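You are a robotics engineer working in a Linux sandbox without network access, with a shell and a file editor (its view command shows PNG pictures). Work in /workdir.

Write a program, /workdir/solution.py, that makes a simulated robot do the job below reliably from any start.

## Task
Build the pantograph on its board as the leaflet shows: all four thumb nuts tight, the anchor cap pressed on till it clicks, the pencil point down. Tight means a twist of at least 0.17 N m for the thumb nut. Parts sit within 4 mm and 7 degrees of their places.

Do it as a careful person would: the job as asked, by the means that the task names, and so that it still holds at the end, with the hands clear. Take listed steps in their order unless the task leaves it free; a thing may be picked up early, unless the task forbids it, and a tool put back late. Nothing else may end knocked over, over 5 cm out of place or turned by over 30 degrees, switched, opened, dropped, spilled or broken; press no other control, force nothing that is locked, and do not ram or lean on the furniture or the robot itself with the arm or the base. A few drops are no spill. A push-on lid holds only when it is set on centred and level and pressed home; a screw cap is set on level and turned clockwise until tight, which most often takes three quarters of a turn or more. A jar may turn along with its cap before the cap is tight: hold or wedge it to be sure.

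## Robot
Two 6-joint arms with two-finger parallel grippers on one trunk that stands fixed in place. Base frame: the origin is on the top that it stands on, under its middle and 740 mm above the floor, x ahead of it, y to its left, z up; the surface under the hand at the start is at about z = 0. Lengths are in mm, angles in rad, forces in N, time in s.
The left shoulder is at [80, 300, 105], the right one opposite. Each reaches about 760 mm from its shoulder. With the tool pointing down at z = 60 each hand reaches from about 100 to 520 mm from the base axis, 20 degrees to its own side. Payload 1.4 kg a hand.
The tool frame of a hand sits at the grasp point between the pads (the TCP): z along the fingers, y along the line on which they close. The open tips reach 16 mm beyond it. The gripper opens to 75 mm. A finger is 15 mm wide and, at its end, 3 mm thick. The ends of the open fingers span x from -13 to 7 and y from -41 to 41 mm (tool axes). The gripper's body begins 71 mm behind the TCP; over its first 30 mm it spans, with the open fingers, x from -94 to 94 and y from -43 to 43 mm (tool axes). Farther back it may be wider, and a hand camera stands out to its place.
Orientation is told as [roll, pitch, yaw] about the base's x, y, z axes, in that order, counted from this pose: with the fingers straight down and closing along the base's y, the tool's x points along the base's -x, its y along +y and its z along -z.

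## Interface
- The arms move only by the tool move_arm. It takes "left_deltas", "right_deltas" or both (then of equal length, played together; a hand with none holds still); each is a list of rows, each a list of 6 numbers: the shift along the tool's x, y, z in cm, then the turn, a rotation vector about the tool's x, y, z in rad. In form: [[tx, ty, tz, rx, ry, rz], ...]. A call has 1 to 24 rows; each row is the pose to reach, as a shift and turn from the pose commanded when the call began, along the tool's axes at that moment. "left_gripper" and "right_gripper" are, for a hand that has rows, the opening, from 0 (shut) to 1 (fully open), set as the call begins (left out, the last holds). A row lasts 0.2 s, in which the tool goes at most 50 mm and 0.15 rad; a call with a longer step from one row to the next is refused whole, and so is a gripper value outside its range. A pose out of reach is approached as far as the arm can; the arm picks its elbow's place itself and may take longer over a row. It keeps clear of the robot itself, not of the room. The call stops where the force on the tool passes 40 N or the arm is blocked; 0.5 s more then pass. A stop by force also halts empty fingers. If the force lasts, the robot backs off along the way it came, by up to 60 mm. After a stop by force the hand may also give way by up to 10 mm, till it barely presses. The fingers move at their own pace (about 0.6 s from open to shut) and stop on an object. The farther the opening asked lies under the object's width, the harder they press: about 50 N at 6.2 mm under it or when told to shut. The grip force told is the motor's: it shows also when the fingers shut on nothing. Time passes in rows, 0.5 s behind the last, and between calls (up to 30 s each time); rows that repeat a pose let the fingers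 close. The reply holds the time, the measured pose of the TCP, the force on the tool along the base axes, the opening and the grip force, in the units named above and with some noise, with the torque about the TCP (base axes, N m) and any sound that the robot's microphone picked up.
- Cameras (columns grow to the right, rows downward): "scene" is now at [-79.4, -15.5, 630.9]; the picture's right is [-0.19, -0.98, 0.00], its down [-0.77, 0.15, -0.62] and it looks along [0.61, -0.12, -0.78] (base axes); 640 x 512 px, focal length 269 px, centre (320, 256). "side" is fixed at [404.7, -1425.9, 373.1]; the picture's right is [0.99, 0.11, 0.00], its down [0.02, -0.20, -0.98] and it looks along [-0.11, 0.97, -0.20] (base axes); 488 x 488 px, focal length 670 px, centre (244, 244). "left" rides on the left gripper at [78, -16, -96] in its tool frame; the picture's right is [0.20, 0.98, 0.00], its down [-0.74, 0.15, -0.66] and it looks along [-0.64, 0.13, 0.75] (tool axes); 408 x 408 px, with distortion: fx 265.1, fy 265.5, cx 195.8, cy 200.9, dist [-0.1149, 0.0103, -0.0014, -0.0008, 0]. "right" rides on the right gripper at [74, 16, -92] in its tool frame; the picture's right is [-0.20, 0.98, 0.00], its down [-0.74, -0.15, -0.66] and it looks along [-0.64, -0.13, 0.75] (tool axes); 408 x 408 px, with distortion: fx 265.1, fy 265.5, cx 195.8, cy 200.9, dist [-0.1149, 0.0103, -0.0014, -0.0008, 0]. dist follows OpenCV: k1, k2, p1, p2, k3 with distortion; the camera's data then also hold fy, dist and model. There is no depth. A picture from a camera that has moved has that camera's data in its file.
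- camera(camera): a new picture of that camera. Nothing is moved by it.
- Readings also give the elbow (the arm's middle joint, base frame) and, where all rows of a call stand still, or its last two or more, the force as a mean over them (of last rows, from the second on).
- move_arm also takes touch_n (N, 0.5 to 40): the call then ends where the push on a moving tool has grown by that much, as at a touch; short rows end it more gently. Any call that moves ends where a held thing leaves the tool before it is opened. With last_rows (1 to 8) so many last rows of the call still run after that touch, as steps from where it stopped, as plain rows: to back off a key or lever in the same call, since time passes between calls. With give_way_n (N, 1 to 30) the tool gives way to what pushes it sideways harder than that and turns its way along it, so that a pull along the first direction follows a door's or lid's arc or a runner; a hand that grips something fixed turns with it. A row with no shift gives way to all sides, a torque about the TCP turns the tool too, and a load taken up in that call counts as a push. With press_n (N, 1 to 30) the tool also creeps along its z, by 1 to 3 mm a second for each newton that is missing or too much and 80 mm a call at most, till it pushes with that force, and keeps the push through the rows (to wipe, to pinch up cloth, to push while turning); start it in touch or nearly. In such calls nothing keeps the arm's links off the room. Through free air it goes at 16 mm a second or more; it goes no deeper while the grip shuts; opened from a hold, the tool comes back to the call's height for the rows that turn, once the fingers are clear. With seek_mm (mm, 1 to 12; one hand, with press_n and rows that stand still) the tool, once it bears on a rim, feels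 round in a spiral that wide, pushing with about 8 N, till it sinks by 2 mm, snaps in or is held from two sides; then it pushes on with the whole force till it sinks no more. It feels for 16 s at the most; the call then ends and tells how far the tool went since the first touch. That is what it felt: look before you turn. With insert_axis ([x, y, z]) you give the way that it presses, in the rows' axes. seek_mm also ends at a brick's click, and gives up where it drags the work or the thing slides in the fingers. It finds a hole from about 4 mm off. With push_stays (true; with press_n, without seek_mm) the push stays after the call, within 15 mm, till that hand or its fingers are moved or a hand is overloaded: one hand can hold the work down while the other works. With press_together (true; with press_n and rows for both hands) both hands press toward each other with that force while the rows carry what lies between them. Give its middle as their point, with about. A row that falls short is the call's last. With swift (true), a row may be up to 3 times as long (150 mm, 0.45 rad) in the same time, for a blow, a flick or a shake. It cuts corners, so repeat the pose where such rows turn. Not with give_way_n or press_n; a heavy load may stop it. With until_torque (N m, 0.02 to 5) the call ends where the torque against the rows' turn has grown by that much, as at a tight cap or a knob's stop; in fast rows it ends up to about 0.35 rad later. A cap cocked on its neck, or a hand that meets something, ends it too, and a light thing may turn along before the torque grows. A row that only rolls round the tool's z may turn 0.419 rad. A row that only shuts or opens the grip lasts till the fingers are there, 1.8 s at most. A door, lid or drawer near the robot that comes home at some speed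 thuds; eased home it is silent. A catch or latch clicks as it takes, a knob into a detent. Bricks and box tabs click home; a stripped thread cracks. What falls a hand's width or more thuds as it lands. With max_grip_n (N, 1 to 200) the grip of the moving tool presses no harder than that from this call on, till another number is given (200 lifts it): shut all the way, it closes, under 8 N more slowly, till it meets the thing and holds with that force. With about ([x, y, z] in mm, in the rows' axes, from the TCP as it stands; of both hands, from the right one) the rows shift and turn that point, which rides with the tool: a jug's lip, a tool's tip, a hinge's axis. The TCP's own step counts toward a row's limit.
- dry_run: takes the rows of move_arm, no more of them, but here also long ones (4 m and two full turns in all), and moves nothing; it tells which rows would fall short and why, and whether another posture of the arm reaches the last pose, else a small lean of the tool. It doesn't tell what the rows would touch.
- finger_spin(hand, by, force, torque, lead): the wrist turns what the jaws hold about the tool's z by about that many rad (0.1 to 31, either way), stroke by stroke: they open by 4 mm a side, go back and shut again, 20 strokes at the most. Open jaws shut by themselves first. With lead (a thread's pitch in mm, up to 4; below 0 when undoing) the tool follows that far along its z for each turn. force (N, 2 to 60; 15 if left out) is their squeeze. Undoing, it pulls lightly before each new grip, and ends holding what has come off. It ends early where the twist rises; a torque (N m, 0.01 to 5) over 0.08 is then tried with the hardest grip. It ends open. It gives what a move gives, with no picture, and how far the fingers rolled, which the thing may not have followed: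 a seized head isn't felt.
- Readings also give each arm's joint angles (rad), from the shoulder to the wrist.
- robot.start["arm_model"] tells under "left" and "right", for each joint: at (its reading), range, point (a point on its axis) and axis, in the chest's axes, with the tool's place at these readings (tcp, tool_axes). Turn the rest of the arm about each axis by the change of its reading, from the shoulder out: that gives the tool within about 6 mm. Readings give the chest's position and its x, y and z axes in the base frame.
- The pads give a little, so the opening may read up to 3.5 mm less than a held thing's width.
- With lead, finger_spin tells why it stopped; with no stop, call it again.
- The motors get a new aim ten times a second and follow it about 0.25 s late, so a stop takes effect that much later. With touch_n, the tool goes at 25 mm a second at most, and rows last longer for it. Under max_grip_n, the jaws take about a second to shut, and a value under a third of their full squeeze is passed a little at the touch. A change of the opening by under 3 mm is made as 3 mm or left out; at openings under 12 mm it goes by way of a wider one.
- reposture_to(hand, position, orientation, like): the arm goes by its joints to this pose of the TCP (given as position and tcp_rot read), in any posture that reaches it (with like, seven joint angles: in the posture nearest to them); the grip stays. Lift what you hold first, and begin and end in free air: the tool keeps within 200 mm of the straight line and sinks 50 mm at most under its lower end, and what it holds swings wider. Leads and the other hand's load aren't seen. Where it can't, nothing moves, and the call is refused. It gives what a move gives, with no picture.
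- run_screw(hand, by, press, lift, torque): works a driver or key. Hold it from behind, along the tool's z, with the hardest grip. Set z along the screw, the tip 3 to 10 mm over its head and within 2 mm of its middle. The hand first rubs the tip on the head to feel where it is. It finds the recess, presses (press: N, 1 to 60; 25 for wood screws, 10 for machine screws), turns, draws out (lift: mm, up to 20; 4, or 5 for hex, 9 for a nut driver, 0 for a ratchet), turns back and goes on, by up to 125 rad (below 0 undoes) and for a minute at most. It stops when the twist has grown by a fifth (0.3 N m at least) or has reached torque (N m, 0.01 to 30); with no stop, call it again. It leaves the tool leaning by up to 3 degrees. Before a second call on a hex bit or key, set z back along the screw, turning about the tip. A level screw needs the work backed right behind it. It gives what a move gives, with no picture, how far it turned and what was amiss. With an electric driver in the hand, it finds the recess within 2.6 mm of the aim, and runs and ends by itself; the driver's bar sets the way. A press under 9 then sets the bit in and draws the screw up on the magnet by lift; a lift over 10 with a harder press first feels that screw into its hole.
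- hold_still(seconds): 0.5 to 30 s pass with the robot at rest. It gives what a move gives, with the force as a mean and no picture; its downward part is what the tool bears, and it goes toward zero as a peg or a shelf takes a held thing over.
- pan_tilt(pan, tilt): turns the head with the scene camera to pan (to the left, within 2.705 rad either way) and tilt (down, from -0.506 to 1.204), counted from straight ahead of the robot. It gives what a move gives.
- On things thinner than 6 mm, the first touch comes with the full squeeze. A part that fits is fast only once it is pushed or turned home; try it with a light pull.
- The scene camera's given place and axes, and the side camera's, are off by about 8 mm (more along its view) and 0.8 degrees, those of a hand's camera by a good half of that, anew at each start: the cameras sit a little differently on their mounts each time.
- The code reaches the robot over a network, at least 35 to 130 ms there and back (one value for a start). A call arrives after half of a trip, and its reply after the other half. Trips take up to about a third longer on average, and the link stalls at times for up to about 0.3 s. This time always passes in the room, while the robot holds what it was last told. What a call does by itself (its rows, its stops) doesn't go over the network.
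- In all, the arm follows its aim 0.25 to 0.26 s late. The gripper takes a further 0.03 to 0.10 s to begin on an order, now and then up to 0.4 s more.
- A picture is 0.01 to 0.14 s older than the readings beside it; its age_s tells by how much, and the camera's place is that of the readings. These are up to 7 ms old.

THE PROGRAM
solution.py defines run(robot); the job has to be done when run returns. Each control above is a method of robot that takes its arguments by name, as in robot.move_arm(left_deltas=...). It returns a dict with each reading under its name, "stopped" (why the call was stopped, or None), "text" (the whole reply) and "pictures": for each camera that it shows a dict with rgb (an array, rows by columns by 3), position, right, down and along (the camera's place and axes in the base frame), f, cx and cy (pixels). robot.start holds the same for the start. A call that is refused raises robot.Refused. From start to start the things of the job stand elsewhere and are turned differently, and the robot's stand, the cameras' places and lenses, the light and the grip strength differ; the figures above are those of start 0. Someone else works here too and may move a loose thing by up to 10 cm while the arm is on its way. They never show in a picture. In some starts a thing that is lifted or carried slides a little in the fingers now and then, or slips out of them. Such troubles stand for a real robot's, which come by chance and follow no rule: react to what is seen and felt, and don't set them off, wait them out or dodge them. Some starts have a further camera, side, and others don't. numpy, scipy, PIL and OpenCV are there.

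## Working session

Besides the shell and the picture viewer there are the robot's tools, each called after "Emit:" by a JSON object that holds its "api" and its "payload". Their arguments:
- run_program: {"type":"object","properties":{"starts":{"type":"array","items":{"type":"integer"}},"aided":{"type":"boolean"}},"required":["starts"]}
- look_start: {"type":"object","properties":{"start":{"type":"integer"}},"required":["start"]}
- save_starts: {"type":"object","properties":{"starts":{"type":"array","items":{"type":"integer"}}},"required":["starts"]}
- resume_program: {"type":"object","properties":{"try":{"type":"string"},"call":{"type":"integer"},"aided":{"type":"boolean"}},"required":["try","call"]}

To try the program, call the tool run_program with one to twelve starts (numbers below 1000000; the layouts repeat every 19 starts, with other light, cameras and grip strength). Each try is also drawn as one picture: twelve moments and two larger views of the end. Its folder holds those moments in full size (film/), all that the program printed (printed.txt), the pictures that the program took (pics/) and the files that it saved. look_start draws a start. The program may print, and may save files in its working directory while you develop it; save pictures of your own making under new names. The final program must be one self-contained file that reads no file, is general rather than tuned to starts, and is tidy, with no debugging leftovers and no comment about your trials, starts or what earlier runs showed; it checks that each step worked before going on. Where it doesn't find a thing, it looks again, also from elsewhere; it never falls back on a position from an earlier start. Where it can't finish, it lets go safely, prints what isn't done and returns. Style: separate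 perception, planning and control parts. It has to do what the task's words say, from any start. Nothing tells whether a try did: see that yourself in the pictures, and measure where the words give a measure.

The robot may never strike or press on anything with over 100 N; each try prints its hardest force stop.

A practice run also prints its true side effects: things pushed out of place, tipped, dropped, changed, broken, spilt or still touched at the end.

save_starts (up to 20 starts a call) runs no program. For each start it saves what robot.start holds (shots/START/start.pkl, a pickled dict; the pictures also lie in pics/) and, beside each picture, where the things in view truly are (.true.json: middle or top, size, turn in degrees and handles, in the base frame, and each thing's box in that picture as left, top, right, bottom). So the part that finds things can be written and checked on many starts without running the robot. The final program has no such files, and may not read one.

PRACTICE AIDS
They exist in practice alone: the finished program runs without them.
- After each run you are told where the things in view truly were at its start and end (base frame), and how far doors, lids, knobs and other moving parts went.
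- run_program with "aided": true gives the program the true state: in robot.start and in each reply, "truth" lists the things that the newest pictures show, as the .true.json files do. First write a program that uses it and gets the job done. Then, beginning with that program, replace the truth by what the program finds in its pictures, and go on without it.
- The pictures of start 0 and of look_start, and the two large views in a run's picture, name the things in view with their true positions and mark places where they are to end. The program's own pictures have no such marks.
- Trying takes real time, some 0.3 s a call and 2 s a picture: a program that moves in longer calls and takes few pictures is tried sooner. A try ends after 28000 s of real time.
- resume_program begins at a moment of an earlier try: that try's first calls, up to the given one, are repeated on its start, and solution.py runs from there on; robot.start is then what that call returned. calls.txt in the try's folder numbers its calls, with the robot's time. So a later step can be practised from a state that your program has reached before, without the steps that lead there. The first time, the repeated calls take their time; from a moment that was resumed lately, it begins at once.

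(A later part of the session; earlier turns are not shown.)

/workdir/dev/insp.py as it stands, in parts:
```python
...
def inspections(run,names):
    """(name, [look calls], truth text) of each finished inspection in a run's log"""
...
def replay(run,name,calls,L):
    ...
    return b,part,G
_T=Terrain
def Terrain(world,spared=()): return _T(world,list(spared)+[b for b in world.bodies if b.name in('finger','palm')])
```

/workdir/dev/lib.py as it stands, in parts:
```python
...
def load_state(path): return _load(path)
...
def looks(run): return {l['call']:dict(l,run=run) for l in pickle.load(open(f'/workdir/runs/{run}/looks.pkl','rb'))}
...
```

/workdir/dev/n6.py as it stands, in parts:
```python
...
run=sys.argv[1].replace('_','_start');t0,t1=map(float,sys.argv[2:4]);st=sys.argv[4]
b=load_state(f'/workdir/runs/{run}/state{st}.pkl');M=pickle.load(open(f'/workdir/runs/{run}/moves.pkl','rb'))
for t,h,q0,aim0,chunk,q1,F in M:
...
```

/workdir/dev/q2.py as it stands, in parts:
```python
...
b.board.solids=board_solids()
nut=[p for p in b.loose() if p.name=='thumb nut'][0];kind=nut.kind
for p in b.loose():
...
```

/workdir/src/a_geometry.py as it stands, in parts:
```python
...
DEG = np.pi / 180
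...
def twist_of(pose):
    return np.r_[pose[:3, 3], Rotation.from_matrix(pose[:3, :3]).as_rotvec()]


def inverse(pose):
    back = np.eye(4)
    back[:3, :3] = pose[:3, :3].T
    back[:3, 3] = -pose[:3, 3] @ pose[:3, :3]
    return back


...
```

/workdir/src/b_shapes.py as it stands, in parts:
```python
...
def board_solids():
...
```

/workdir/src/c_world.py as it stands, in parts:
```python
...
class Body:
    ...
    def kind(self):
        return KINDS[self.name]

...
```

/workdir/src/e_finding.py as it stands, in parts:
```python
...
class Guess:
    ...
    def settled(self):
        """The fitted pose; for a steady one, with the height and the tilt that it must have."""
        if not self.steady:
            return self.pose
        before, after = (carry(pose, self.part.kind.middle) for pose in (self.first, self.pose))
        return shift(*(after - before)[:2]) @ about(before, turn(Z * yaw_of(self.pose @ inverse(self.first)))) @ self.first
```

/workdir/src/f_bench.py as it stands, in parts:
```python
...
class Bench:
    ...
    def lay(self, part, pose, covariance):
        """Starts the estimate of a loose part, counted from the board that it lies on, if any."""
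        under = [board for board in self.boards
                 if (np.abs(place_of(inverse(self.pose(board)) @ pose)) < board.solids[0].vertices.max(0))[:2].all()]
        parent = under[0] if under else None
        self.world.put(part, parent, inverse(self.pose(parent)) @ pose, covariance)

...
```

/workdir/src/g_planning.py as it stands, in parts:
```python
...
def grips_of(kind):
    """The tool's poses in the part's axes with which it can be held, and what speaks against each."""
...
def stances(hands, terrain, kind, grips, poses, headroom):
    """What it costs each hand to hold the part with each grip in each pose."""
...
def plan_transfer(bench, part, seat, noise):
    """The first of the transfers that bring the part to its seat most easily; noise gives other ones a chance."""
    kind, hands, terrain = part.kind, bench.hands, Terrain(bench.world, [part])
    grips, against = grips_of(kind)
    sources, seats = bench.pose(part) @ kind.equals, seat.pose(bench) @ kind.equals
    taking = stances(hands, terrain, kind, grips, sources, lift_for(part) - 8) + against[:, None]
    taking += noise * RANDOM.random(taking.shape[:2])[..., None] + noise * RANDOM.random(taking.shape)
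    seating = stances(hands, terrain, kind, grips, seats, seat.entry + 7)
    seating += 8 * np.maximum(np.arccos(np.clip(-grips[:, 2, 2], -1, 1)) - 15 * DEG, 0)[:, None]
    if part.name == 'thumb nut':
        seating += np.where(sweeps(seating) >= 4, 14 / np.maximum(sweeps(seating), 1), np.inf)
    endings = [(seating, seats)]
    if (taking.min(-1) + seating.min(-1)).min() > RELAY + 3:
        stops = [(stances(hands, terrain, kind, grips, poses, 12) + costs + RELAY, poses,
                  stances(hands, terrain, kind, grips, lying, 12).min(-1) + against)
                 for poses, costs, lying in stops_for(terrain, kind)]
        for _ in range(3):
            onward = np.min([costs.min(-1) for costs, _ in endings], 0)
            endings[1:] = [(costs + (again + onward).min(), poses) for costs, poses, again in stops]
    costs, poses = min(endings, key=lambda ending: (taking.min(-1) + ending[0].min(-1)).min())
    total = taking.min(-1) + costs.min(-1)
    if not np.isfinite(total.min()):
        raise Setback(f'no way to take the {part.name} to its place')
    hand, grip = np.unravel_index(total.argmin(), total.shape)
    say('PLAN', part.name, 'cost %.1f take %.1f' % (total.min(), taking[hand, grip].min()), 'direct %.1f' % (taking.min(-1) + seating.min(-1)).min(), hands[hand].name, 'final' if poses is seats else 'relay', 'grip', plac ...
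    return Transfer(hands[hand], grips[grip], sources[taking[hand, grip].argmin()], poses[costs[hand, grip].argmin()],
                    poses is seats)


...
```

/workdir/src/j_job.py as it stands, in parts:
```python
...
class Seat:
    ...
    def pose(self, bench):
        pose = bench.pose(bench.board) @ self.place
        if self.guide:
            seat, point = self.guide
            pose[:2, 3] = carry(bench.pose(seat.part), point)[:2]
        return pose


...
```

```bash
cd /workdir/dev; cat > q3.py <<'E'
exec(open('lib.py').read())
say=print
run,st,c=sys.argv[1].split(':');run=run.replace('_','_start')
b=load_state(f'/workdir/runs/{run}/state{st}.pkl');b.board.solids=board_solids();L=looks(run);l=L[min(k for k in L if k>int(c))]
print('leaflet',twist_of(inverse(b.board.pose)@b.leaflet.pose))
exec(open('insp.py').read().split('\n',1)[1].split('_T=Terrain')[0])
_T=Terrain
Terrain=lambda world,spared=():_T(world,list(spared)+[x for x in world.bodies if x.name in('finger','palm')])
name,calls,txt=[i for i in inspections(run,['thumb nut']) if i[1][1]==int(c)][0];r,p,G=replay(run,name,calls,L);P=r.pose(G[0].near)@G[0].settled()
nut=b.world.bodies[r.world.bodies.index(p)];b.lay(nut,P,np.eye(6));kind=nut.kind;grips,against=grips_of(kind);T=Terrain(b.world,[nut])
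print(txt,twist_of(inverse(b.tray.pose)@P))
c=stances(b.hands,T,kind,grips,P@kind.equals,12)+against[:,None];print('take',c.min((1,2)),np.isfinite(c).sum())
for h,g,k in np.argwhere(np.isfinite(c))[:12]: print(h,'lean %.0f'%(np.arctan2(-grips[g][0,2],-grips[g][2,2])/DEG),against[g],c[h,g,k].round(1))
seat=[s for s in b.steps if s.name=='thumb nut' and not s.done][0];t=time.time()
try: plan_transfer(b,nut,seat,0)
except Setback as s: print(s)
print(time.time()-t)
E
python q3.py 032_12:801:821; python q3.py 032_12:801:807
```

```text
leaflet [ 75.08 149.18  -0.22  -0.    -0.    -0.01]
1399.3 c821 ADOPTED thumb nut true-est [-1.5  0. ] low -6.0/0.9 tilt 53/52 [117.23 114.72   6.2   -0.74   0.61   1.71]
take [ inf 6.17] 5
1 lean -78 2.8 7.2
1 lean -72 2.8 6.9
1 lean -66 2.8 6.5
1 lean -60 2.8 6.2
1 lean -54 2.8 6.3
PLAN thumb nut cost 17.9 take 6.3 direct 23.7 right relay grip [-6.55  0.   20.9 ] lean -54 q [-0.45  0.85 -0.57 -0.36  0.06  0.74] [ 1.36 -0.04  0.77 -1.37  0.13  0.27]
4.046245813369751
leaflet [ 75.08 149.18  -0.22  -0.    -0.    -0.01]
1365.1 c807 ADOPTED thumb nut true-est [-1.1 -0.9] low -5.0/-0.0 tilt 90/90 [ -80.26 -109.6    12.14    1.13    1.26   -1.13]
take [inf inf] 0
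no way to take the thumb nut to its place
4.180187940597534
```

```bash
cd /workdir/dev; ls ../runs/032_start12/o000*.jpg ../runs/032_start12/o001*.jpg | head -3; python -c "
import cv2,glob
f=sorted(glob.glob('/workdir/runs/032_start12/o0*.jpg'))[0];im=cv2.imread(f);print(f,im.shape);cv2.imwrite('/workdir/tmp/s.png',im[100:850,100:1180])"
```

```text
../runs/032_start12/o0009.jpg
../runs/032_start12/o0011.jpg
../runs/032_start12/o0013.jpg
/workdir/runs/032_start12/o0009.jpg (1024, 1280, 3)
```

```bash
cd /workdir; wc -l src/*; cat src/a_geometry.py src/b_shapes.py src/c_world.py
```

```text
      0 src/__pycache__
    157 src/a_geometry.py
    222 src/b_shapes.py
    179 src/c_world.py
    232 src/d_tracking.py
    268 src/e_finding.py
    212 src/f_bench.py
    224 src/g_planning.py
    248 src/h_control.py
    328 src/i_skills.py
    144 src/j_job.py
   2214 total
"""Builds the pantograph of the leaflet with two soft-jointed arms and their hand cameras.

Lengths are in mm and angles in rad. A pose is a 4x4 matrix; a twist is a shift and a rotation vector.
"""
import functools
import itertools

import cv2
import numpy as np
from scipy.optimize import lsq_linear
from scipy.spatial import ConvexHull
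from scipy.spatial.transform import Rotation

# ======================================================================================================
# Geometry
# ======================================================================================================

X, Y, Z = np.eye(3)
MRAD = 1e-3
DEG = np.pi / 180


def shift(x=0.0, y=0.0, z=0.0):
    pose = np.eye(4)
    pose[:3, 3] = x, y, z
    return pose


def turn(vector):
    pose = np.eye(4)
    pose[:3, :3] = cv2.Rodrigues(np.array(vector, float))[0]
    return pose


def pose_of(twist):
    return shift(*twist[:3]) @ turn(twist[3:])


def twist_of(pose):
    return np.r_[pose[:3, 3], Rotation.from_matrix(pose[:3, :3]).as_rotvec()]


def inverse(pose):
    back = np.eye(4)
    back[:3, :3] = pose[:3, :3].T
    back[:3, 3] = -pose[:3, 3] @ pose[:3, :3]
    return back


def carry(pose, points):
    return np.asarray(points, float) @ pose[:3, :3].T + pose[:3, 3]


def place_of(pose):
    return pose[:3, 3].copy()


def yaw_of(pose):
    return np.arctan2(pose[1, 0], pose[0, 0])


def adjoint(pose):
    """Takes a twist from the pose's own axes to those that the pose is given in."""
    rotation = pose[:3, :3]
    return np.block([[rotation, np.cross(pose[:3, 3], rotation.T).T], [np.zeros((3, 3)), rotation]])


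def unit(vectors):
    return vectors / (np.linalg.norm(vectors, axis=-1, keepdims=True) + 1e-12)


def wrap(angle, period=2 * np.pi):
    return (angle + period / 2) % period - period / 2


def tilt_of(pose):
    return np.arccos(np.clip(pose[2, 2], -1, 1))


def about(point, pose):
    """The same movement as the pose, made about this point."""
    return shift(*point) @ pose @ shift(*-np.asarray(point))


def apart(a, b):
    """The distance between two points as seen from above."""
    return np.linalg.norm((np.asarray(a)[..., :2] - np.asarray(b)[..., :2]), axis=-1)


def spread(*sigmas):
    return np.diag(np.square(np.array(sigmas, float)))


# ======================================================================================================
# Kinematics. Joints: base, shoulder, elbow, wrist pitch, wrist side, roll; at zero the upper arm is
# upright and the tool points down.
# ======================================================================================================

HANDS = ('left', 'right')
SIDE = {'left': 1, 'right': -1}
DOWN = np.diag([-1.0, 1.0, -1.0, 1.0])
JOINT_AXES = (Z, Y, Y, Y, X, Z)
LINKS = ((20, 0, 0), (0, 0, 264.05), (245, 0, 59.95), (0, 0, -73.95), (0, 0, 0), (-44, 0, -166.3))
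JOINT_LOW = np.array([-2.5, -1.5, -1.536, -3.1, -1.53, -2.059])
JOINT_HIGH = np.array([2.5, 2.05, 1.483, -0.035, 1.53, 2.059])
STRAIGHT_ELBOW = -0.9


def arm_base(hand):
    return np.array([60.0, 300.0 * SIDE[hand], 105.0])


def links(hand, joints):
    """The pose of each link at its joint, and last that of the flange."""
    pose = shift(*arm_base(hand))
    for angle, axis, link in zip(joints, JOINT_AXES, LINKS):
        pose = pose @ turn(axis * angle)
        yield pose
        pose = pose @ shift(*link)
    yield pose


def forward(hand, joints):
    """The tool's pose, and each joint's axis as a twist in the base frame (6x6)."""
    poses, screws = list(links(hand, joints)), []
    for pose, axis in zip(poses, JOINT_AXES):
        (x, y, z), (a, b, c) = pose[:3, 3], pose[:3, :3] @ axis
        screws.append((y * c - z * b, z * a - x * c, x * b - y * a, a, b, c))
    return poses[-1] @ DOWN, np.array(screws).T


def joints_for(hand, tools):
    """The joint angles for poses of the tool; beyond reach, those of the arm stretched toward it."""
    flange = tools @ DOWN
    x, y, z = np.moveaxis(flange[..., :3, 3] - flange[..., :3, :3] @ LINKS[5] - arm_base(hand), -1, 0)
    base = np.arctan2(y, x)
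    cos, sin = np.cos(base)[..., None], np.sin(base)[..., None]
    ahead, across = cos * flange[..., 0, :] + sin * flange[..., 1, :], cos * flange[..., 1, :] - sin * flange[..., 0, :]
    pitch = np.arctan2(ahead[..., 2], flange[..., 2, 2])
    out, up = np.hypot(x, y) - LINKS[0][0] - LINKS[3][2] * np.sin(pitch), z - LINKS[3][2] * np.cos(pitch)
    upper, fore, span = LINKS[1][2], np.linalg.norm(LINKS[2]), np.hypot(out, up)
    shoulder = np.arctan2(out, up) - np.arccos(np.clip((upper ** 2 + span ** 2 - fore ** 2) / (2 * upper * span), -1, 1))
    forearm = (np.arctan2(out - upper * np.sin(shoulder), up - upper * np.cos(shoulder))
               - np.arctan2(LINKS[2][0], LINKS[2][2]))
    return np.stack([base, shoulder, forearm - shoulder, pitch - forearm,
                     -np.arcsin(np.clip(across[..., 2], -1, 1)), np.arctan2(across[..., 0], across[..., 1])], -1)


def joint_margin(joints):
    """How far the joints are from their stops, and the elbow from being nearly straight."""
    return np.minimum(np.minimum(joints - JOINT_LOW, JOINT_HIGH - joints).min(-1), (joints[..., 2] - STRAIGHT_ELBOW) / 2)


def read_pose(reply, hand):
    pose = shift(*reply[hand + '_position'])
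    pose[:3, :3] = Rotation.from_euler('xyz', reply[hand + '_tcp_rot']).as_matrix()
    return pose @ DOWN


# ======================================================================================================
# What the things look like: convex solids with a colour each
# ======================================================================================================

# Lightness, redness and yellowness, as logarithms against the grey of the table.
TONES = {
    'table': (0, 0, 0), 'walnut': (0, 0.27, 0.22), 'walnut pocket': (-0.6, 0.27, 0.22), 'ring': (0, 0.72, 0.15),
    'pine': (0.3, 0.12, 0.22), 'pine pocket': (-0.1, 0.14, 0.25), 'beech': (0.25, 0.24, 0.24),
    'hole': (-0.8, 0.25, 0.3), 'brass': (-0.1, 0.22, 0.85), 'black': (-0.9, 0, 0), 'red': (-0.4, 0.85, 0.05),
    'blue': (-0.3, -0.65, -0.4), 'steel': (0, 0, 0), 'paper': (0.8, 0, 0), 'gripper': (-0.7, 0, 0),
}
MATERIALS = list(TONES)
TONE_TABLE = np.array([TONES[name] for name in MATERIALS], float)
TONE_OF_RGB = np.array([[1 / 3, 1 / 3, 1 / 3], [1, -1, 0], [0, 1, -1]])
TONE_TRUST = np.array([0.3, 1.0, 1.0])

BOARD_TOP, POCKET_FLOOR = 20.0, 11.0
PINE_TOP = 18.0
HEAD_HEIGHT, PIVOT_HEIGHT = 18.0, 42.0
SEAT = POCKET_FLOOR + HEAD_HEIGHT
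BAR_PITCH, BAR_WIDTH, BAR_THICKNESS = 95.0, 22.0, 8.0
NUT_RADIUS, NUT_HEIGHT, NUT_COLLAR = 12.5, 14.0, 5.0
CAP_RADIUS, CAP_HEIGHT = 9.0, 18.0
PENCIL_RADIUS, PENCIL_LENGTH = 5.5, 80.0
ANCHOR_TOP = 46.0
RAIL_TOP = 26.0

# The joints of the linkage on the board: x runs along its long side to the right, y away from the robot.
HALF = BAR_PITCH / np.sqrt(2)
SITES = {'left': (-HALF, 5), 'top': (0, 5 + HALF), 'right': (HALF, 5), 'tracer': (0, 5 - HALF),
         'anchor': (-2 * HALF, 5 - HALF), 'pencil': (2 * HALF, 5 - HALF)}
JOINT_SITES = ('left', 'top', 'right', 'tracer')
TRAY_POCKETS = [(x, 5) for x in (-84, -28, 28, 84)]
TRAY_PEGS = [(x, -70) for x in (-84, -28, 28, 84)] + [(-28, 76)]
TUBE_SITE, TUBE_FLOOR, TUBE_TOP = (28, 76), 4.0, 40.0


class Solid:
    """A convex solid, with points along its edges. weight tells how well its outline can be measured."""

    def __init__(self, vertices, material, step=2.0, weight=1.0, flat=False):
        self.vertices = np.array(vertices, float)
        self.material, self.weight, self.flat = MATERIALS.index(material), weight, flat
        hull = ConvexHull(self.vertices)
        self.planes = hull.equations[np.unique(hull.equations.round(3) + 0.0, axis=0, return_index=True)[1]]
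        self.middle = (self.vertices.min(0) + self.vertices.max(0)) / 2
        self.radius = np.linalg.norm(self.vertices - self.middle, axis=1).max()
        rows = []
        for face, neighbours in enumerate(hull.neighbors):
            for corner, other in enumerate(neighbours):
                first, second = hull.equations[[face, other], :3]
                if other > face and first @ second < 1 - 1e-7:
                    a, b = self.vertices[np.delete(hull.simplices[face], corner)]
                    length = np.linalg.norm(b - a)
                    count = max(1, round(length / step)) if length > 0.3 else 0
                    rows += [(a + (b - a) * (k + 0.5) / count, (b - a) / length, first, second) for k in range(count)]
        self.edges = np.array(rows)
        self.triangles = self.vertices[hull.simplices]


def skin_of(solids, step):
    """Points all over the solids, about a step apart."""
    points = []
    for a, b, c in np.vstack([solid.triangles for solid in solids]):
        count = int(max(np.linalg.norm([b - a, c - a, c - b], axis=1)) / step * 1.5) + 1
        points += [a + (b - a) * i / count + (c - a) * j / count for i in range(count + 1) for j in range(count + 1 - i)]
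    points = np.array(points)[np.unique(np.round(np.array(points) / step), axis=0, return_index=True)[1]]
    return np.vstack([points] + [solid.vertices for solid in solids])


def ring(radius, z, sides=24, at=(0, 0), phase=0.0):
    angles = phase + np.arange(sides) * 2 * np.pi / sides
    return np.c_[at[0] + radius * np.cos(angles), at[1] + radius * np.sin(angles), np.full(sides, z)]


def lathe(profile, material, sides=24, at=(0, 0), phase=0.0, **options):
    return Solid(np.vstack([ring(radius, z, sides, at, phase) for radius, z in profile]), material, **options)


def spot(radius, z, material, sides=16, at=(0, 0), phase=0.0, layer=1, **options):
    """A mark on a flat face."""
    return lathe([(radius, z - 0.03 * layer), (radius, z + 0.03 * layer)], material, sides, at, phase, flat=True,
                 **options)


def box(xs, ys, zs, material, **options):
    return Solid(list(itertools.product(xs, ys, zs)), material, **options)


def hex_pocket(at, top, material):
    return spot(10.6, top, material, 6, at, 30 * DEG, layer=3, weight=0)


def board_solids():
    tracer, anchor = SITES['tracer'], SITES['anchor']
    return [box((-165.2, 165.2), (-105.2, 105.2), (0, BOARD_TOP), 'walnut', step=7),
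            box((94.0, 160.6), (-99.5, -28.95), (BOARD_TOP - 0.1, BOARD_TOP + 0.1), 'paper', step=7, flat=True),
            spot(17.1, BOARD_TOP, 'ring', 32, tracer, step=4), spot(13.45, BOARD_TOP, 'walnut', 32, tracer, layer=2, step=4),
            lathe([(12.8, BOARD_TOP), (12.8, 22), (9, 25)], 'brass', 24, anchor, weight=0),
            lathe([(9, 25), (9, SEAT)], 'brass', 24, anchor, weight=0),
            lathe([(2.9, SEAT), (2.9, ANCHOR_TOP - 1.5), (2, ANCHOR_TOP)], 'brass', 12, anchor, weight=0),
            *[hex_pocket(SITES[site], BOARD_TOP, 'walnut pocket') for site in JOINT_SITES]]


def tray_solids():
    """The board that the small parts come on."""
    return [box((-120, 120), (-110, 110), (0, PINE_TOP), 'pine', step=7),
            lathe([(9.5, PINE_TOP), (9.5, TUBE_TOP)], 'pine', 12, TUBE_SITE, weight=0),
            *[lathe([(2.5, PINE_TOP), (2.5, 24)], 'pine', 6, site, weight=0) for site in TRAY_PEGS],
            *[hex_pocket(site, PINE_TOP, 'pine pocket') for site in TRAY_POCKETS]]


def rack_solids():
    """The board that the bars come on."""
    return [box((-120, 120), (-110, 110), (0, PINE_TOP), 'pine', step=7),
            *[box((x - 4, x + 4), (-100, 100), (PINE_TOP, RAIL_TOP), 'pine', step=7, weight=0) for x in (-35, 35)]]


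def leaflet_solids():
    """It leans back on its lower edge."""
    return [Solid([(x, y + thickness, z) for x in (-210, 210) for y, z in ((0, 0), (143, 265)) for thickness in (0, 3)],
                  'paper', step=12)]


def stand_solids():
    """The head's mast and the arms' feet with their plates."""
    feet = [arm_base(hand)[:2] for hand in HANDS]
    return [lathe([(70, 0), (70, 60)], 'gripper', 12, (-30, 0), step=50, weight=0),
            lathe([(40, 0), (40, 400)], 'gripper', 12, (-50, 0), step=50, weight=0),
            *[lathe([(72, 0), (72, 150)], 'gripper', 12, foot, step=50, weight=0) for foot in feet],
            *[box((x - 42, x + 42), (y - 150, y + 150), (0, 6), 'gripper', step=50, weight=0) for x, y in feet]]


def pivot_solids(material):
    return [lathe([(9.15, 0.1), (9.15, HEAD_HEIGHT - 0.4)], material, 6, phase=30 * DEG),
            lathe([(2.9, HEAD_HEIGHT - 1), (2.9, PIVOT_HEIGHT - 12)], 'steel', 12, weight=0),
            lathe([(2.9, PIVOT_HEIGHT - 12), (2.9, PIVOT_HEIGHT - 1), (2.2, PIVOT_HEIGHT)], 'steel', 12, weight=0.4)]


def nut_solids():
    """A disc on a narrow collar."""
    return [lathe([(12.1, NUT_COLLAR), (12.1, NUT_HEIGHT)], 'brass', 32),
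            lathe([(6, 0), (6, NUT_COLLAR)], 'brass', 16),
            spot(2.4, NUT_HEIGHT, 'hole', 12), spot(2.4, 0, 'hole', 12)]


def cap_solids():
    return [lathe([(8.7, 0), (8.7, 15), (6.2, 16.8), (2, CAP_HEIGHT)], 'blue'), spot(3.0, 0, 'hole', 12, weight=0.5)]


def pencil_solids():
    return [lathe([(5.2, 12), (5.2, PENCIL_LENGTH - 1), (4.2, PENCIL_LENGTH)], 'black', step=3),
            lathe([(0.5, 0), (5.2, 12)], 'beech', 12, weight=0),
            lathe([(5.3, 61), (5.3, 64)], 'brass', 24, weight=0.5)]


def bar_solids(holes, socket=None):
    ends = [min(holes), max(holes) if socket is None else socket]
    solids = [Solid(np.vstack([ring(BAR_WIDTH / 2, z, 20, (x, 0), 9 * DEG) for x in ends for z in (0, BAR_THICKNESS)]),
                    'beech', step=4)]
    solids += [spot(3.7, z, 'hole', at=(x, 0)) for x in holes for z in (0, BAR_THICKNESS)]
    if socket is not None:
        solids += [lathe([(10.5, BAR_THICKNESS), (10.5, 22)], 'brass', at=(socket, 0), step=3),
                   spot(6.0, 22, 'hole', at=(socket, 0), weight=0)]
    return solids


# Four sections of a finger from its tip up, in tool axes with the jaws shut.
FINGER = np.array([[(6.5, 0, 13.85), (6.5, 2.6, 13.85), (-5.8, 0, 13.85), (-5.8, 1.5, 13.85)],
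                   [(6.8, 0.66, -13.4), (6.8, 7.3, -13.4), (-33.4, 0.7, -19.05), (-33.4, 6, -19.05)],
                   [(6.9, 2.5, -45.4), (6.9, 20.6, -45.4), (-74.3, 1.55, -42.6), (-74.3, 23.2, -42.6)],
                   [(8, 2.5, -64), (8, 30, -64), (-76, 1.55, -64), (-76, 33, -64)]])


def finger_solids(side):
    sections = FINGER * [1, side, 1]
    return [Solid(np.vstack(sections[k:k + 2]), 'gripper', step=step, weight=weight)
            for k, step, weight in ((0, 1.5, 1), (1, 3, 1), (2, 8, 0))]


def palm_solids():
    return [box((-94, 8), (-55, 55), (-100, -64), 'gripper', step=10, weight=0)]


def housing_solids():
    """The gripper's body with its camera, and the wrist, for keeping clear."""
    return [box((-94, 96), (-45, 45), (-125, -70), 'gripper', step=50, weight=0),
            box((-85, 8), (-50, 50), (-85, -62), 'gripper', step=50, weight=0),
            box((-86, -2), (-42, 42), (-250, -125), 'gripper', step=50, weight=0)]


class Kind:
    """What parts of one sort have in common. The first solid is the one that it is known by. turns is how many equal
    ways it can stand (0: round), rests are the tilts in degrees that it stays lying at, and zone tells where it is
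    gripped: for a bar the places along it, else from what height to what height."""

    def __init__(self, solids, turns, width, rests, zone):
        self.solids, self.turns, self.width, self.rests, self.zone = solids, turns, width, rests, zone
        self.is_bar = width == BAR_WIDTH
        self.middle = solids[0].middle
        self.colours = list(dict.fromkeys(MATERIALS[solid.material] for solid in solids if solid.weight == 1 and not solid.flat))
        self.skin = skin_of([solid for solid in solids if not solid.flat], 5)
        self.equals = np.array([turn(Z * 2 * np.pi * k / (turns or 24)) for k in range(turns or 24)])

    def lying(self, attitude):
        """The pose with this attitude in which the part touches the plane z = 0 with its middle over the origin."""
        x, y, _ = attitude[:3, :3] @ self.middle
        return shift(-x, -y, -(self.skin @ attitude[2, :3]).min()) @ attitude


KINDS = {
    'black pivot': Kind(pivot_solids('black'), 6, 6, (0, 90), (HEAD_HEIGHT + 2, None)),
    'tracer pivot': Kind(pivot_solids('red'), 6, 6, (0, 90), (HEAD_HEIGHT + 2, None)),
    'plain long bar': Kind(bar_solids((-95, 0, 95)), 2, BAR_WIDTH, (0,), (0, -18, 18, -55, 55, -72, 72)),
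    'socket bar': Kind(bar_solids((-95, 0), 95), 1, BAR_WIDTH, (0,), (18, 0, 55, -18, -55, -70)),
    'short bar': Kind(bar_solids((-47.5, 47.5)), 2, BAR_WIDTH, (0,), (0, -15, 15)),
    'thumb nut': Kind(nut_solids(), 0, 2 * NUT_RADIUS, (0, 90, 180), (3.0, NUT_HEIGHT - 1.8)),
    'anchor cap': Kind(cap_solids(), 0, 2 * CAP_RADIUS, (0, 90), (3.5, CAP_HEIGHT - 2)),
    'pencil': Kind(pencil_solids(), 0, 2 * PENCIL_RADIUS, (90,), (60.0, None)),
}


# ======================================================================================================
# The estimate: where everything is, and how each arm errs, in one Kalman filter
# ======================================================================================================

class Body:
    """A rigid thing. Its pose is counted from its parent: another body, an arm's model or None for the base frame."""

    def __init__(self, name, solids, parent=None, pose=None, slot=None):
        self.name, self.solids, self.parent, self.pose, self.slot = name, solids, parent, pose, slot

    @property
    def known(self):
        return self.pose is not None

    @property
    def kind(self):
        return KINDS[self.name]

    def rides_on(self, other):
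        return self.parent is other or (isinstance(self.parent, Body) and self.parent.rides_on(other))


class ArmModel:
    """The true joint angles are the read ones plus an offset, a sag under the arm's weight, a play and a slack
    that is new with every move. The arm's foot is a little off, too."""
    SAG_JOINTS = (1, 2, 3, 4)
    MASSES = {1: 1.2, 2: 1.0, 3: 0.45, 5: 0.8}
    PLAY = np.array([3.5, 1.6, 1.0, 1.2, 2.1, 1.5]) * MRAD
    MEAN = np.r_[np.array([0, 5, 0, 0, 0, 0, 0.8, 0.6, 11, 8]) * MRAD, -PLAY, np.zeros(6), 0, 0, -1.8, 0, -13 * MRAD, 0]
    SIGMA = np.r_[np.array([22, 14, 20, 30, 22, 35, 1, 3, 6, 4] + [0.6] * 6 + [0.9] * 6) * MRAD, 1.2, 1.8, 1.5, 4 * MRAD, 4 * MRAD, 0]
    SLACK, JOINT_TERMS, FOOT = slice(16, 22), slice(0, 22), slice(22, 28)

    def __init__(self, hand, slot, joints):
        self.hand, self.slot, self.joints = hand, slot, joints
        self.errors, self.play = self.MEAN.copy(), np.zeros(6)
        self.last = None, None

    def gravity(self, joints):
        """The torque of the arm's own weight on each joint, in N m."""
        screws, poses, torque = forward(self.hand, joints)[1], list(links(self.hand, joints)), np.zeros(6)
        for index, mass in self.MASSES.items():
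            x, y, _ = carry(poses[index], np.array(LINKS[index]) * 0.5)
            torque[:index + 1] += mass * 9.81e-3 * np.array([0, 0, -1, -y, x, 0]) @ screws[:, :index + 1]
        return torque

    def terms(self, joints, play):
        return np.c_[np.eye(6), np.diag(self.gravity(joints))[:, self.SAG_JOINTS], np.diag(play), np.eye(6)]

    def true_joints(self, joints):
        return joints + self.terms(joints, self.play) @ self.errors[self.JOINT_TERMS]

    def foot(self):
        base = shift(*arm_base(self.hand))
        return base @ pose_of(self.errors[self.FOOT]) @ inverse(base)

    def tool(self, joints=None):
        """Where the tool truly is when the motors read these angles, or their present ones."""
        joints = self.joints if joints is None else joints
        key = joints.tobytes(), self.play.tobytes(), self.errors.tobytes()
        if key != self.last[0]:
            self.last = key, self.foot() @ forward(self.hand, self.true_joints(joints))[0]
        return self.last[1]

    def sensitivity(self):
        screws = adjoint(self.foot()) @ forward(self.hand, self.true_joints(self.joints))[1]
        return np.c_[screws @ self.terms(self.joints, self.play), adjoint(shift(*arm_base(self.hand)))]

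    def joints_to_read(self, tool):
        """What the motors read when the tool truly stands at this pose."""
        true = joints = joints_for(self.hand, inverse(self.foot()) @ tool)
        for _ in range(2):
            joints = joints + true - self.true_joints(joints)
        return joints

    def joints_roughly(self, tools):
        """The same for many poses at once, with the errors of a usual posture."""
        usual = np.array([0, 0.5, 0.2, -0.7, 0, 0])
        return joints_for(self.hand, inverse(self.foot()) @ tools) + usual - self.true_joints(usual)


class World:
    def __init__(self):
        self.covariance = np.zeros((0, 0))
        self.bodies, self.arms = [], {}

    def reserve(self, covariance):
        start, size = len(self.covariance), len(covariance)
        self.covariance = np.pad(self.covariance, (0, size))
        self.covariance[start:, start:] = covariance
        return slice(start, start + size)

    def add_arm(self, hand, joints):
        self.arms[hand] = ArmModel(hand, self.reserve(np.diag(ArmModel.SIGMA ** 2)), joints)
        return self.arms[hand]

    def add(self, name, solids, parent=None, pose=None, covariance=np.zeros((6, 6))):
        self.bodies.append(Body(name, solids, parent, pose, self.reserve(covariance)))
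        return self.bodies[-1]

    def pose(self, body):
        if body is None:
            return np.eye(4)
        return body.tool() if isinstance(body, ArmModel) else self.pose(body.parent) @ body.pose

    def sensitivity(self, body):
        """How the filter's state moves the body, as a twist in the base frame."""
        if body is None:
            return np.zeros((6, len(self.covariance)))
        if isinstance(body, ArmModel):
            matrix = self.sensitivity(None)
            matrix[:, body.slot] = body.sensitivity()
            return matrix
        matrix = self.sensitivity(body.parent)
        matrix[:, body.slot] += adjoint(self.pose(body))
        return matrix

    def between(self, reference, body):
        """The body's pose from the reference, and how the state moves it along the body's own axes."""
        pose = self.pose(body)
        return (inverse(self.pose(reference)) @ pose,
                adjoint(inverse(pose)) @ (self.sensitivity(body) - self.sensitivity(reference)))

    def put(self, body, parent, pose, covariance):
        """Starts a body's estimate afresh."""
        body.parent, body.pose = parent, pose
        self.covariance[body.slot, :] = self.covariance[:, body.slot] = 0
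        self.covariance[body.slot, body.slot] = covariance

    def hand_over(self, body, parent):
        """From now on the body moves with this parent."""
        body.pose, matrix = self.between(parent, body)
        body.parent = parent
        self.covariance[body.slot, :] = matrix @ self.covariance
        self.covariance[:, body.slot] = self.covariance @ matrix.T

    def restate(self, body, change):
        """Takes other axes for a body that looks the same in them."""
        matrix = adjoint(inverse(change))
        body.pose = body.pose @ change
        self.covariance[body.slot, :] = matrix @ self.covariance[body.slot, :]
        self.covariance[:, body.slot] = self.covariance[:, body.slot] @ matrix.T

    def doubt(self, body, covariance):
        self.covariance[body.slot, body.slot] += covariance

    def arm_moved(self, hand, joints):
        arm = self.arms[hand]
        step = joints - arm.joints
        arm.joints, arm.play = joints, np.clip(arm.play + step / arm.PLAY, -1, 1)
        keep = np.exp(-np.abs(step).sum() - np.minimum(0.04 + np.abs(step) / 0.01, 0.25))
        index = np.arange(arm.slot.start, arm.slot.stop)[arm.SLACK]
        arm.errors[arm.SLACK] *= keep
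        self.covariance[index, :] *= keep[:, None]
        self.covariance[:, index] *= keep
        self.covariance[index, index] += (1 - keep ** 2) * arm.SIGMA[arm.SLACK] ** 2

    def fuse(self, reference, body, seen, information, floor):
        """Takes in a measured pose of the body from the reference; information may lack some directions."""
        step = np.zeros(len(self.covariance))
        for _ in range(3):
            expected, matrix = self.between(reference, body)
            cross = self.covariance @ matrix.T
            gain = cross @ np.linalg.solve(np.eye(6) + information @ (matrix @ cross + floor), information)
            change = gain @ (twist_of(inverse(expected) @ seen) + matrix @ step) - step
            self.nudge(change)
            step += change
            if np.abs(matrix @ change)[3:].max() < 0.01:
                break
        self.covariance -= gain @ cross.T
        self.covariance = (self.covariance + self.covariance.T) / 2

    def nudge(self, change):
        for arm in self.arms.values():
            arm.errors += change[arm.slot]
        for body in self.bodies:
            if body.known and change[body.slot].any():
                body.pose = body.pose @ pose_of(change[body.slot])wc: src/__pycache__: Is a directory
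```

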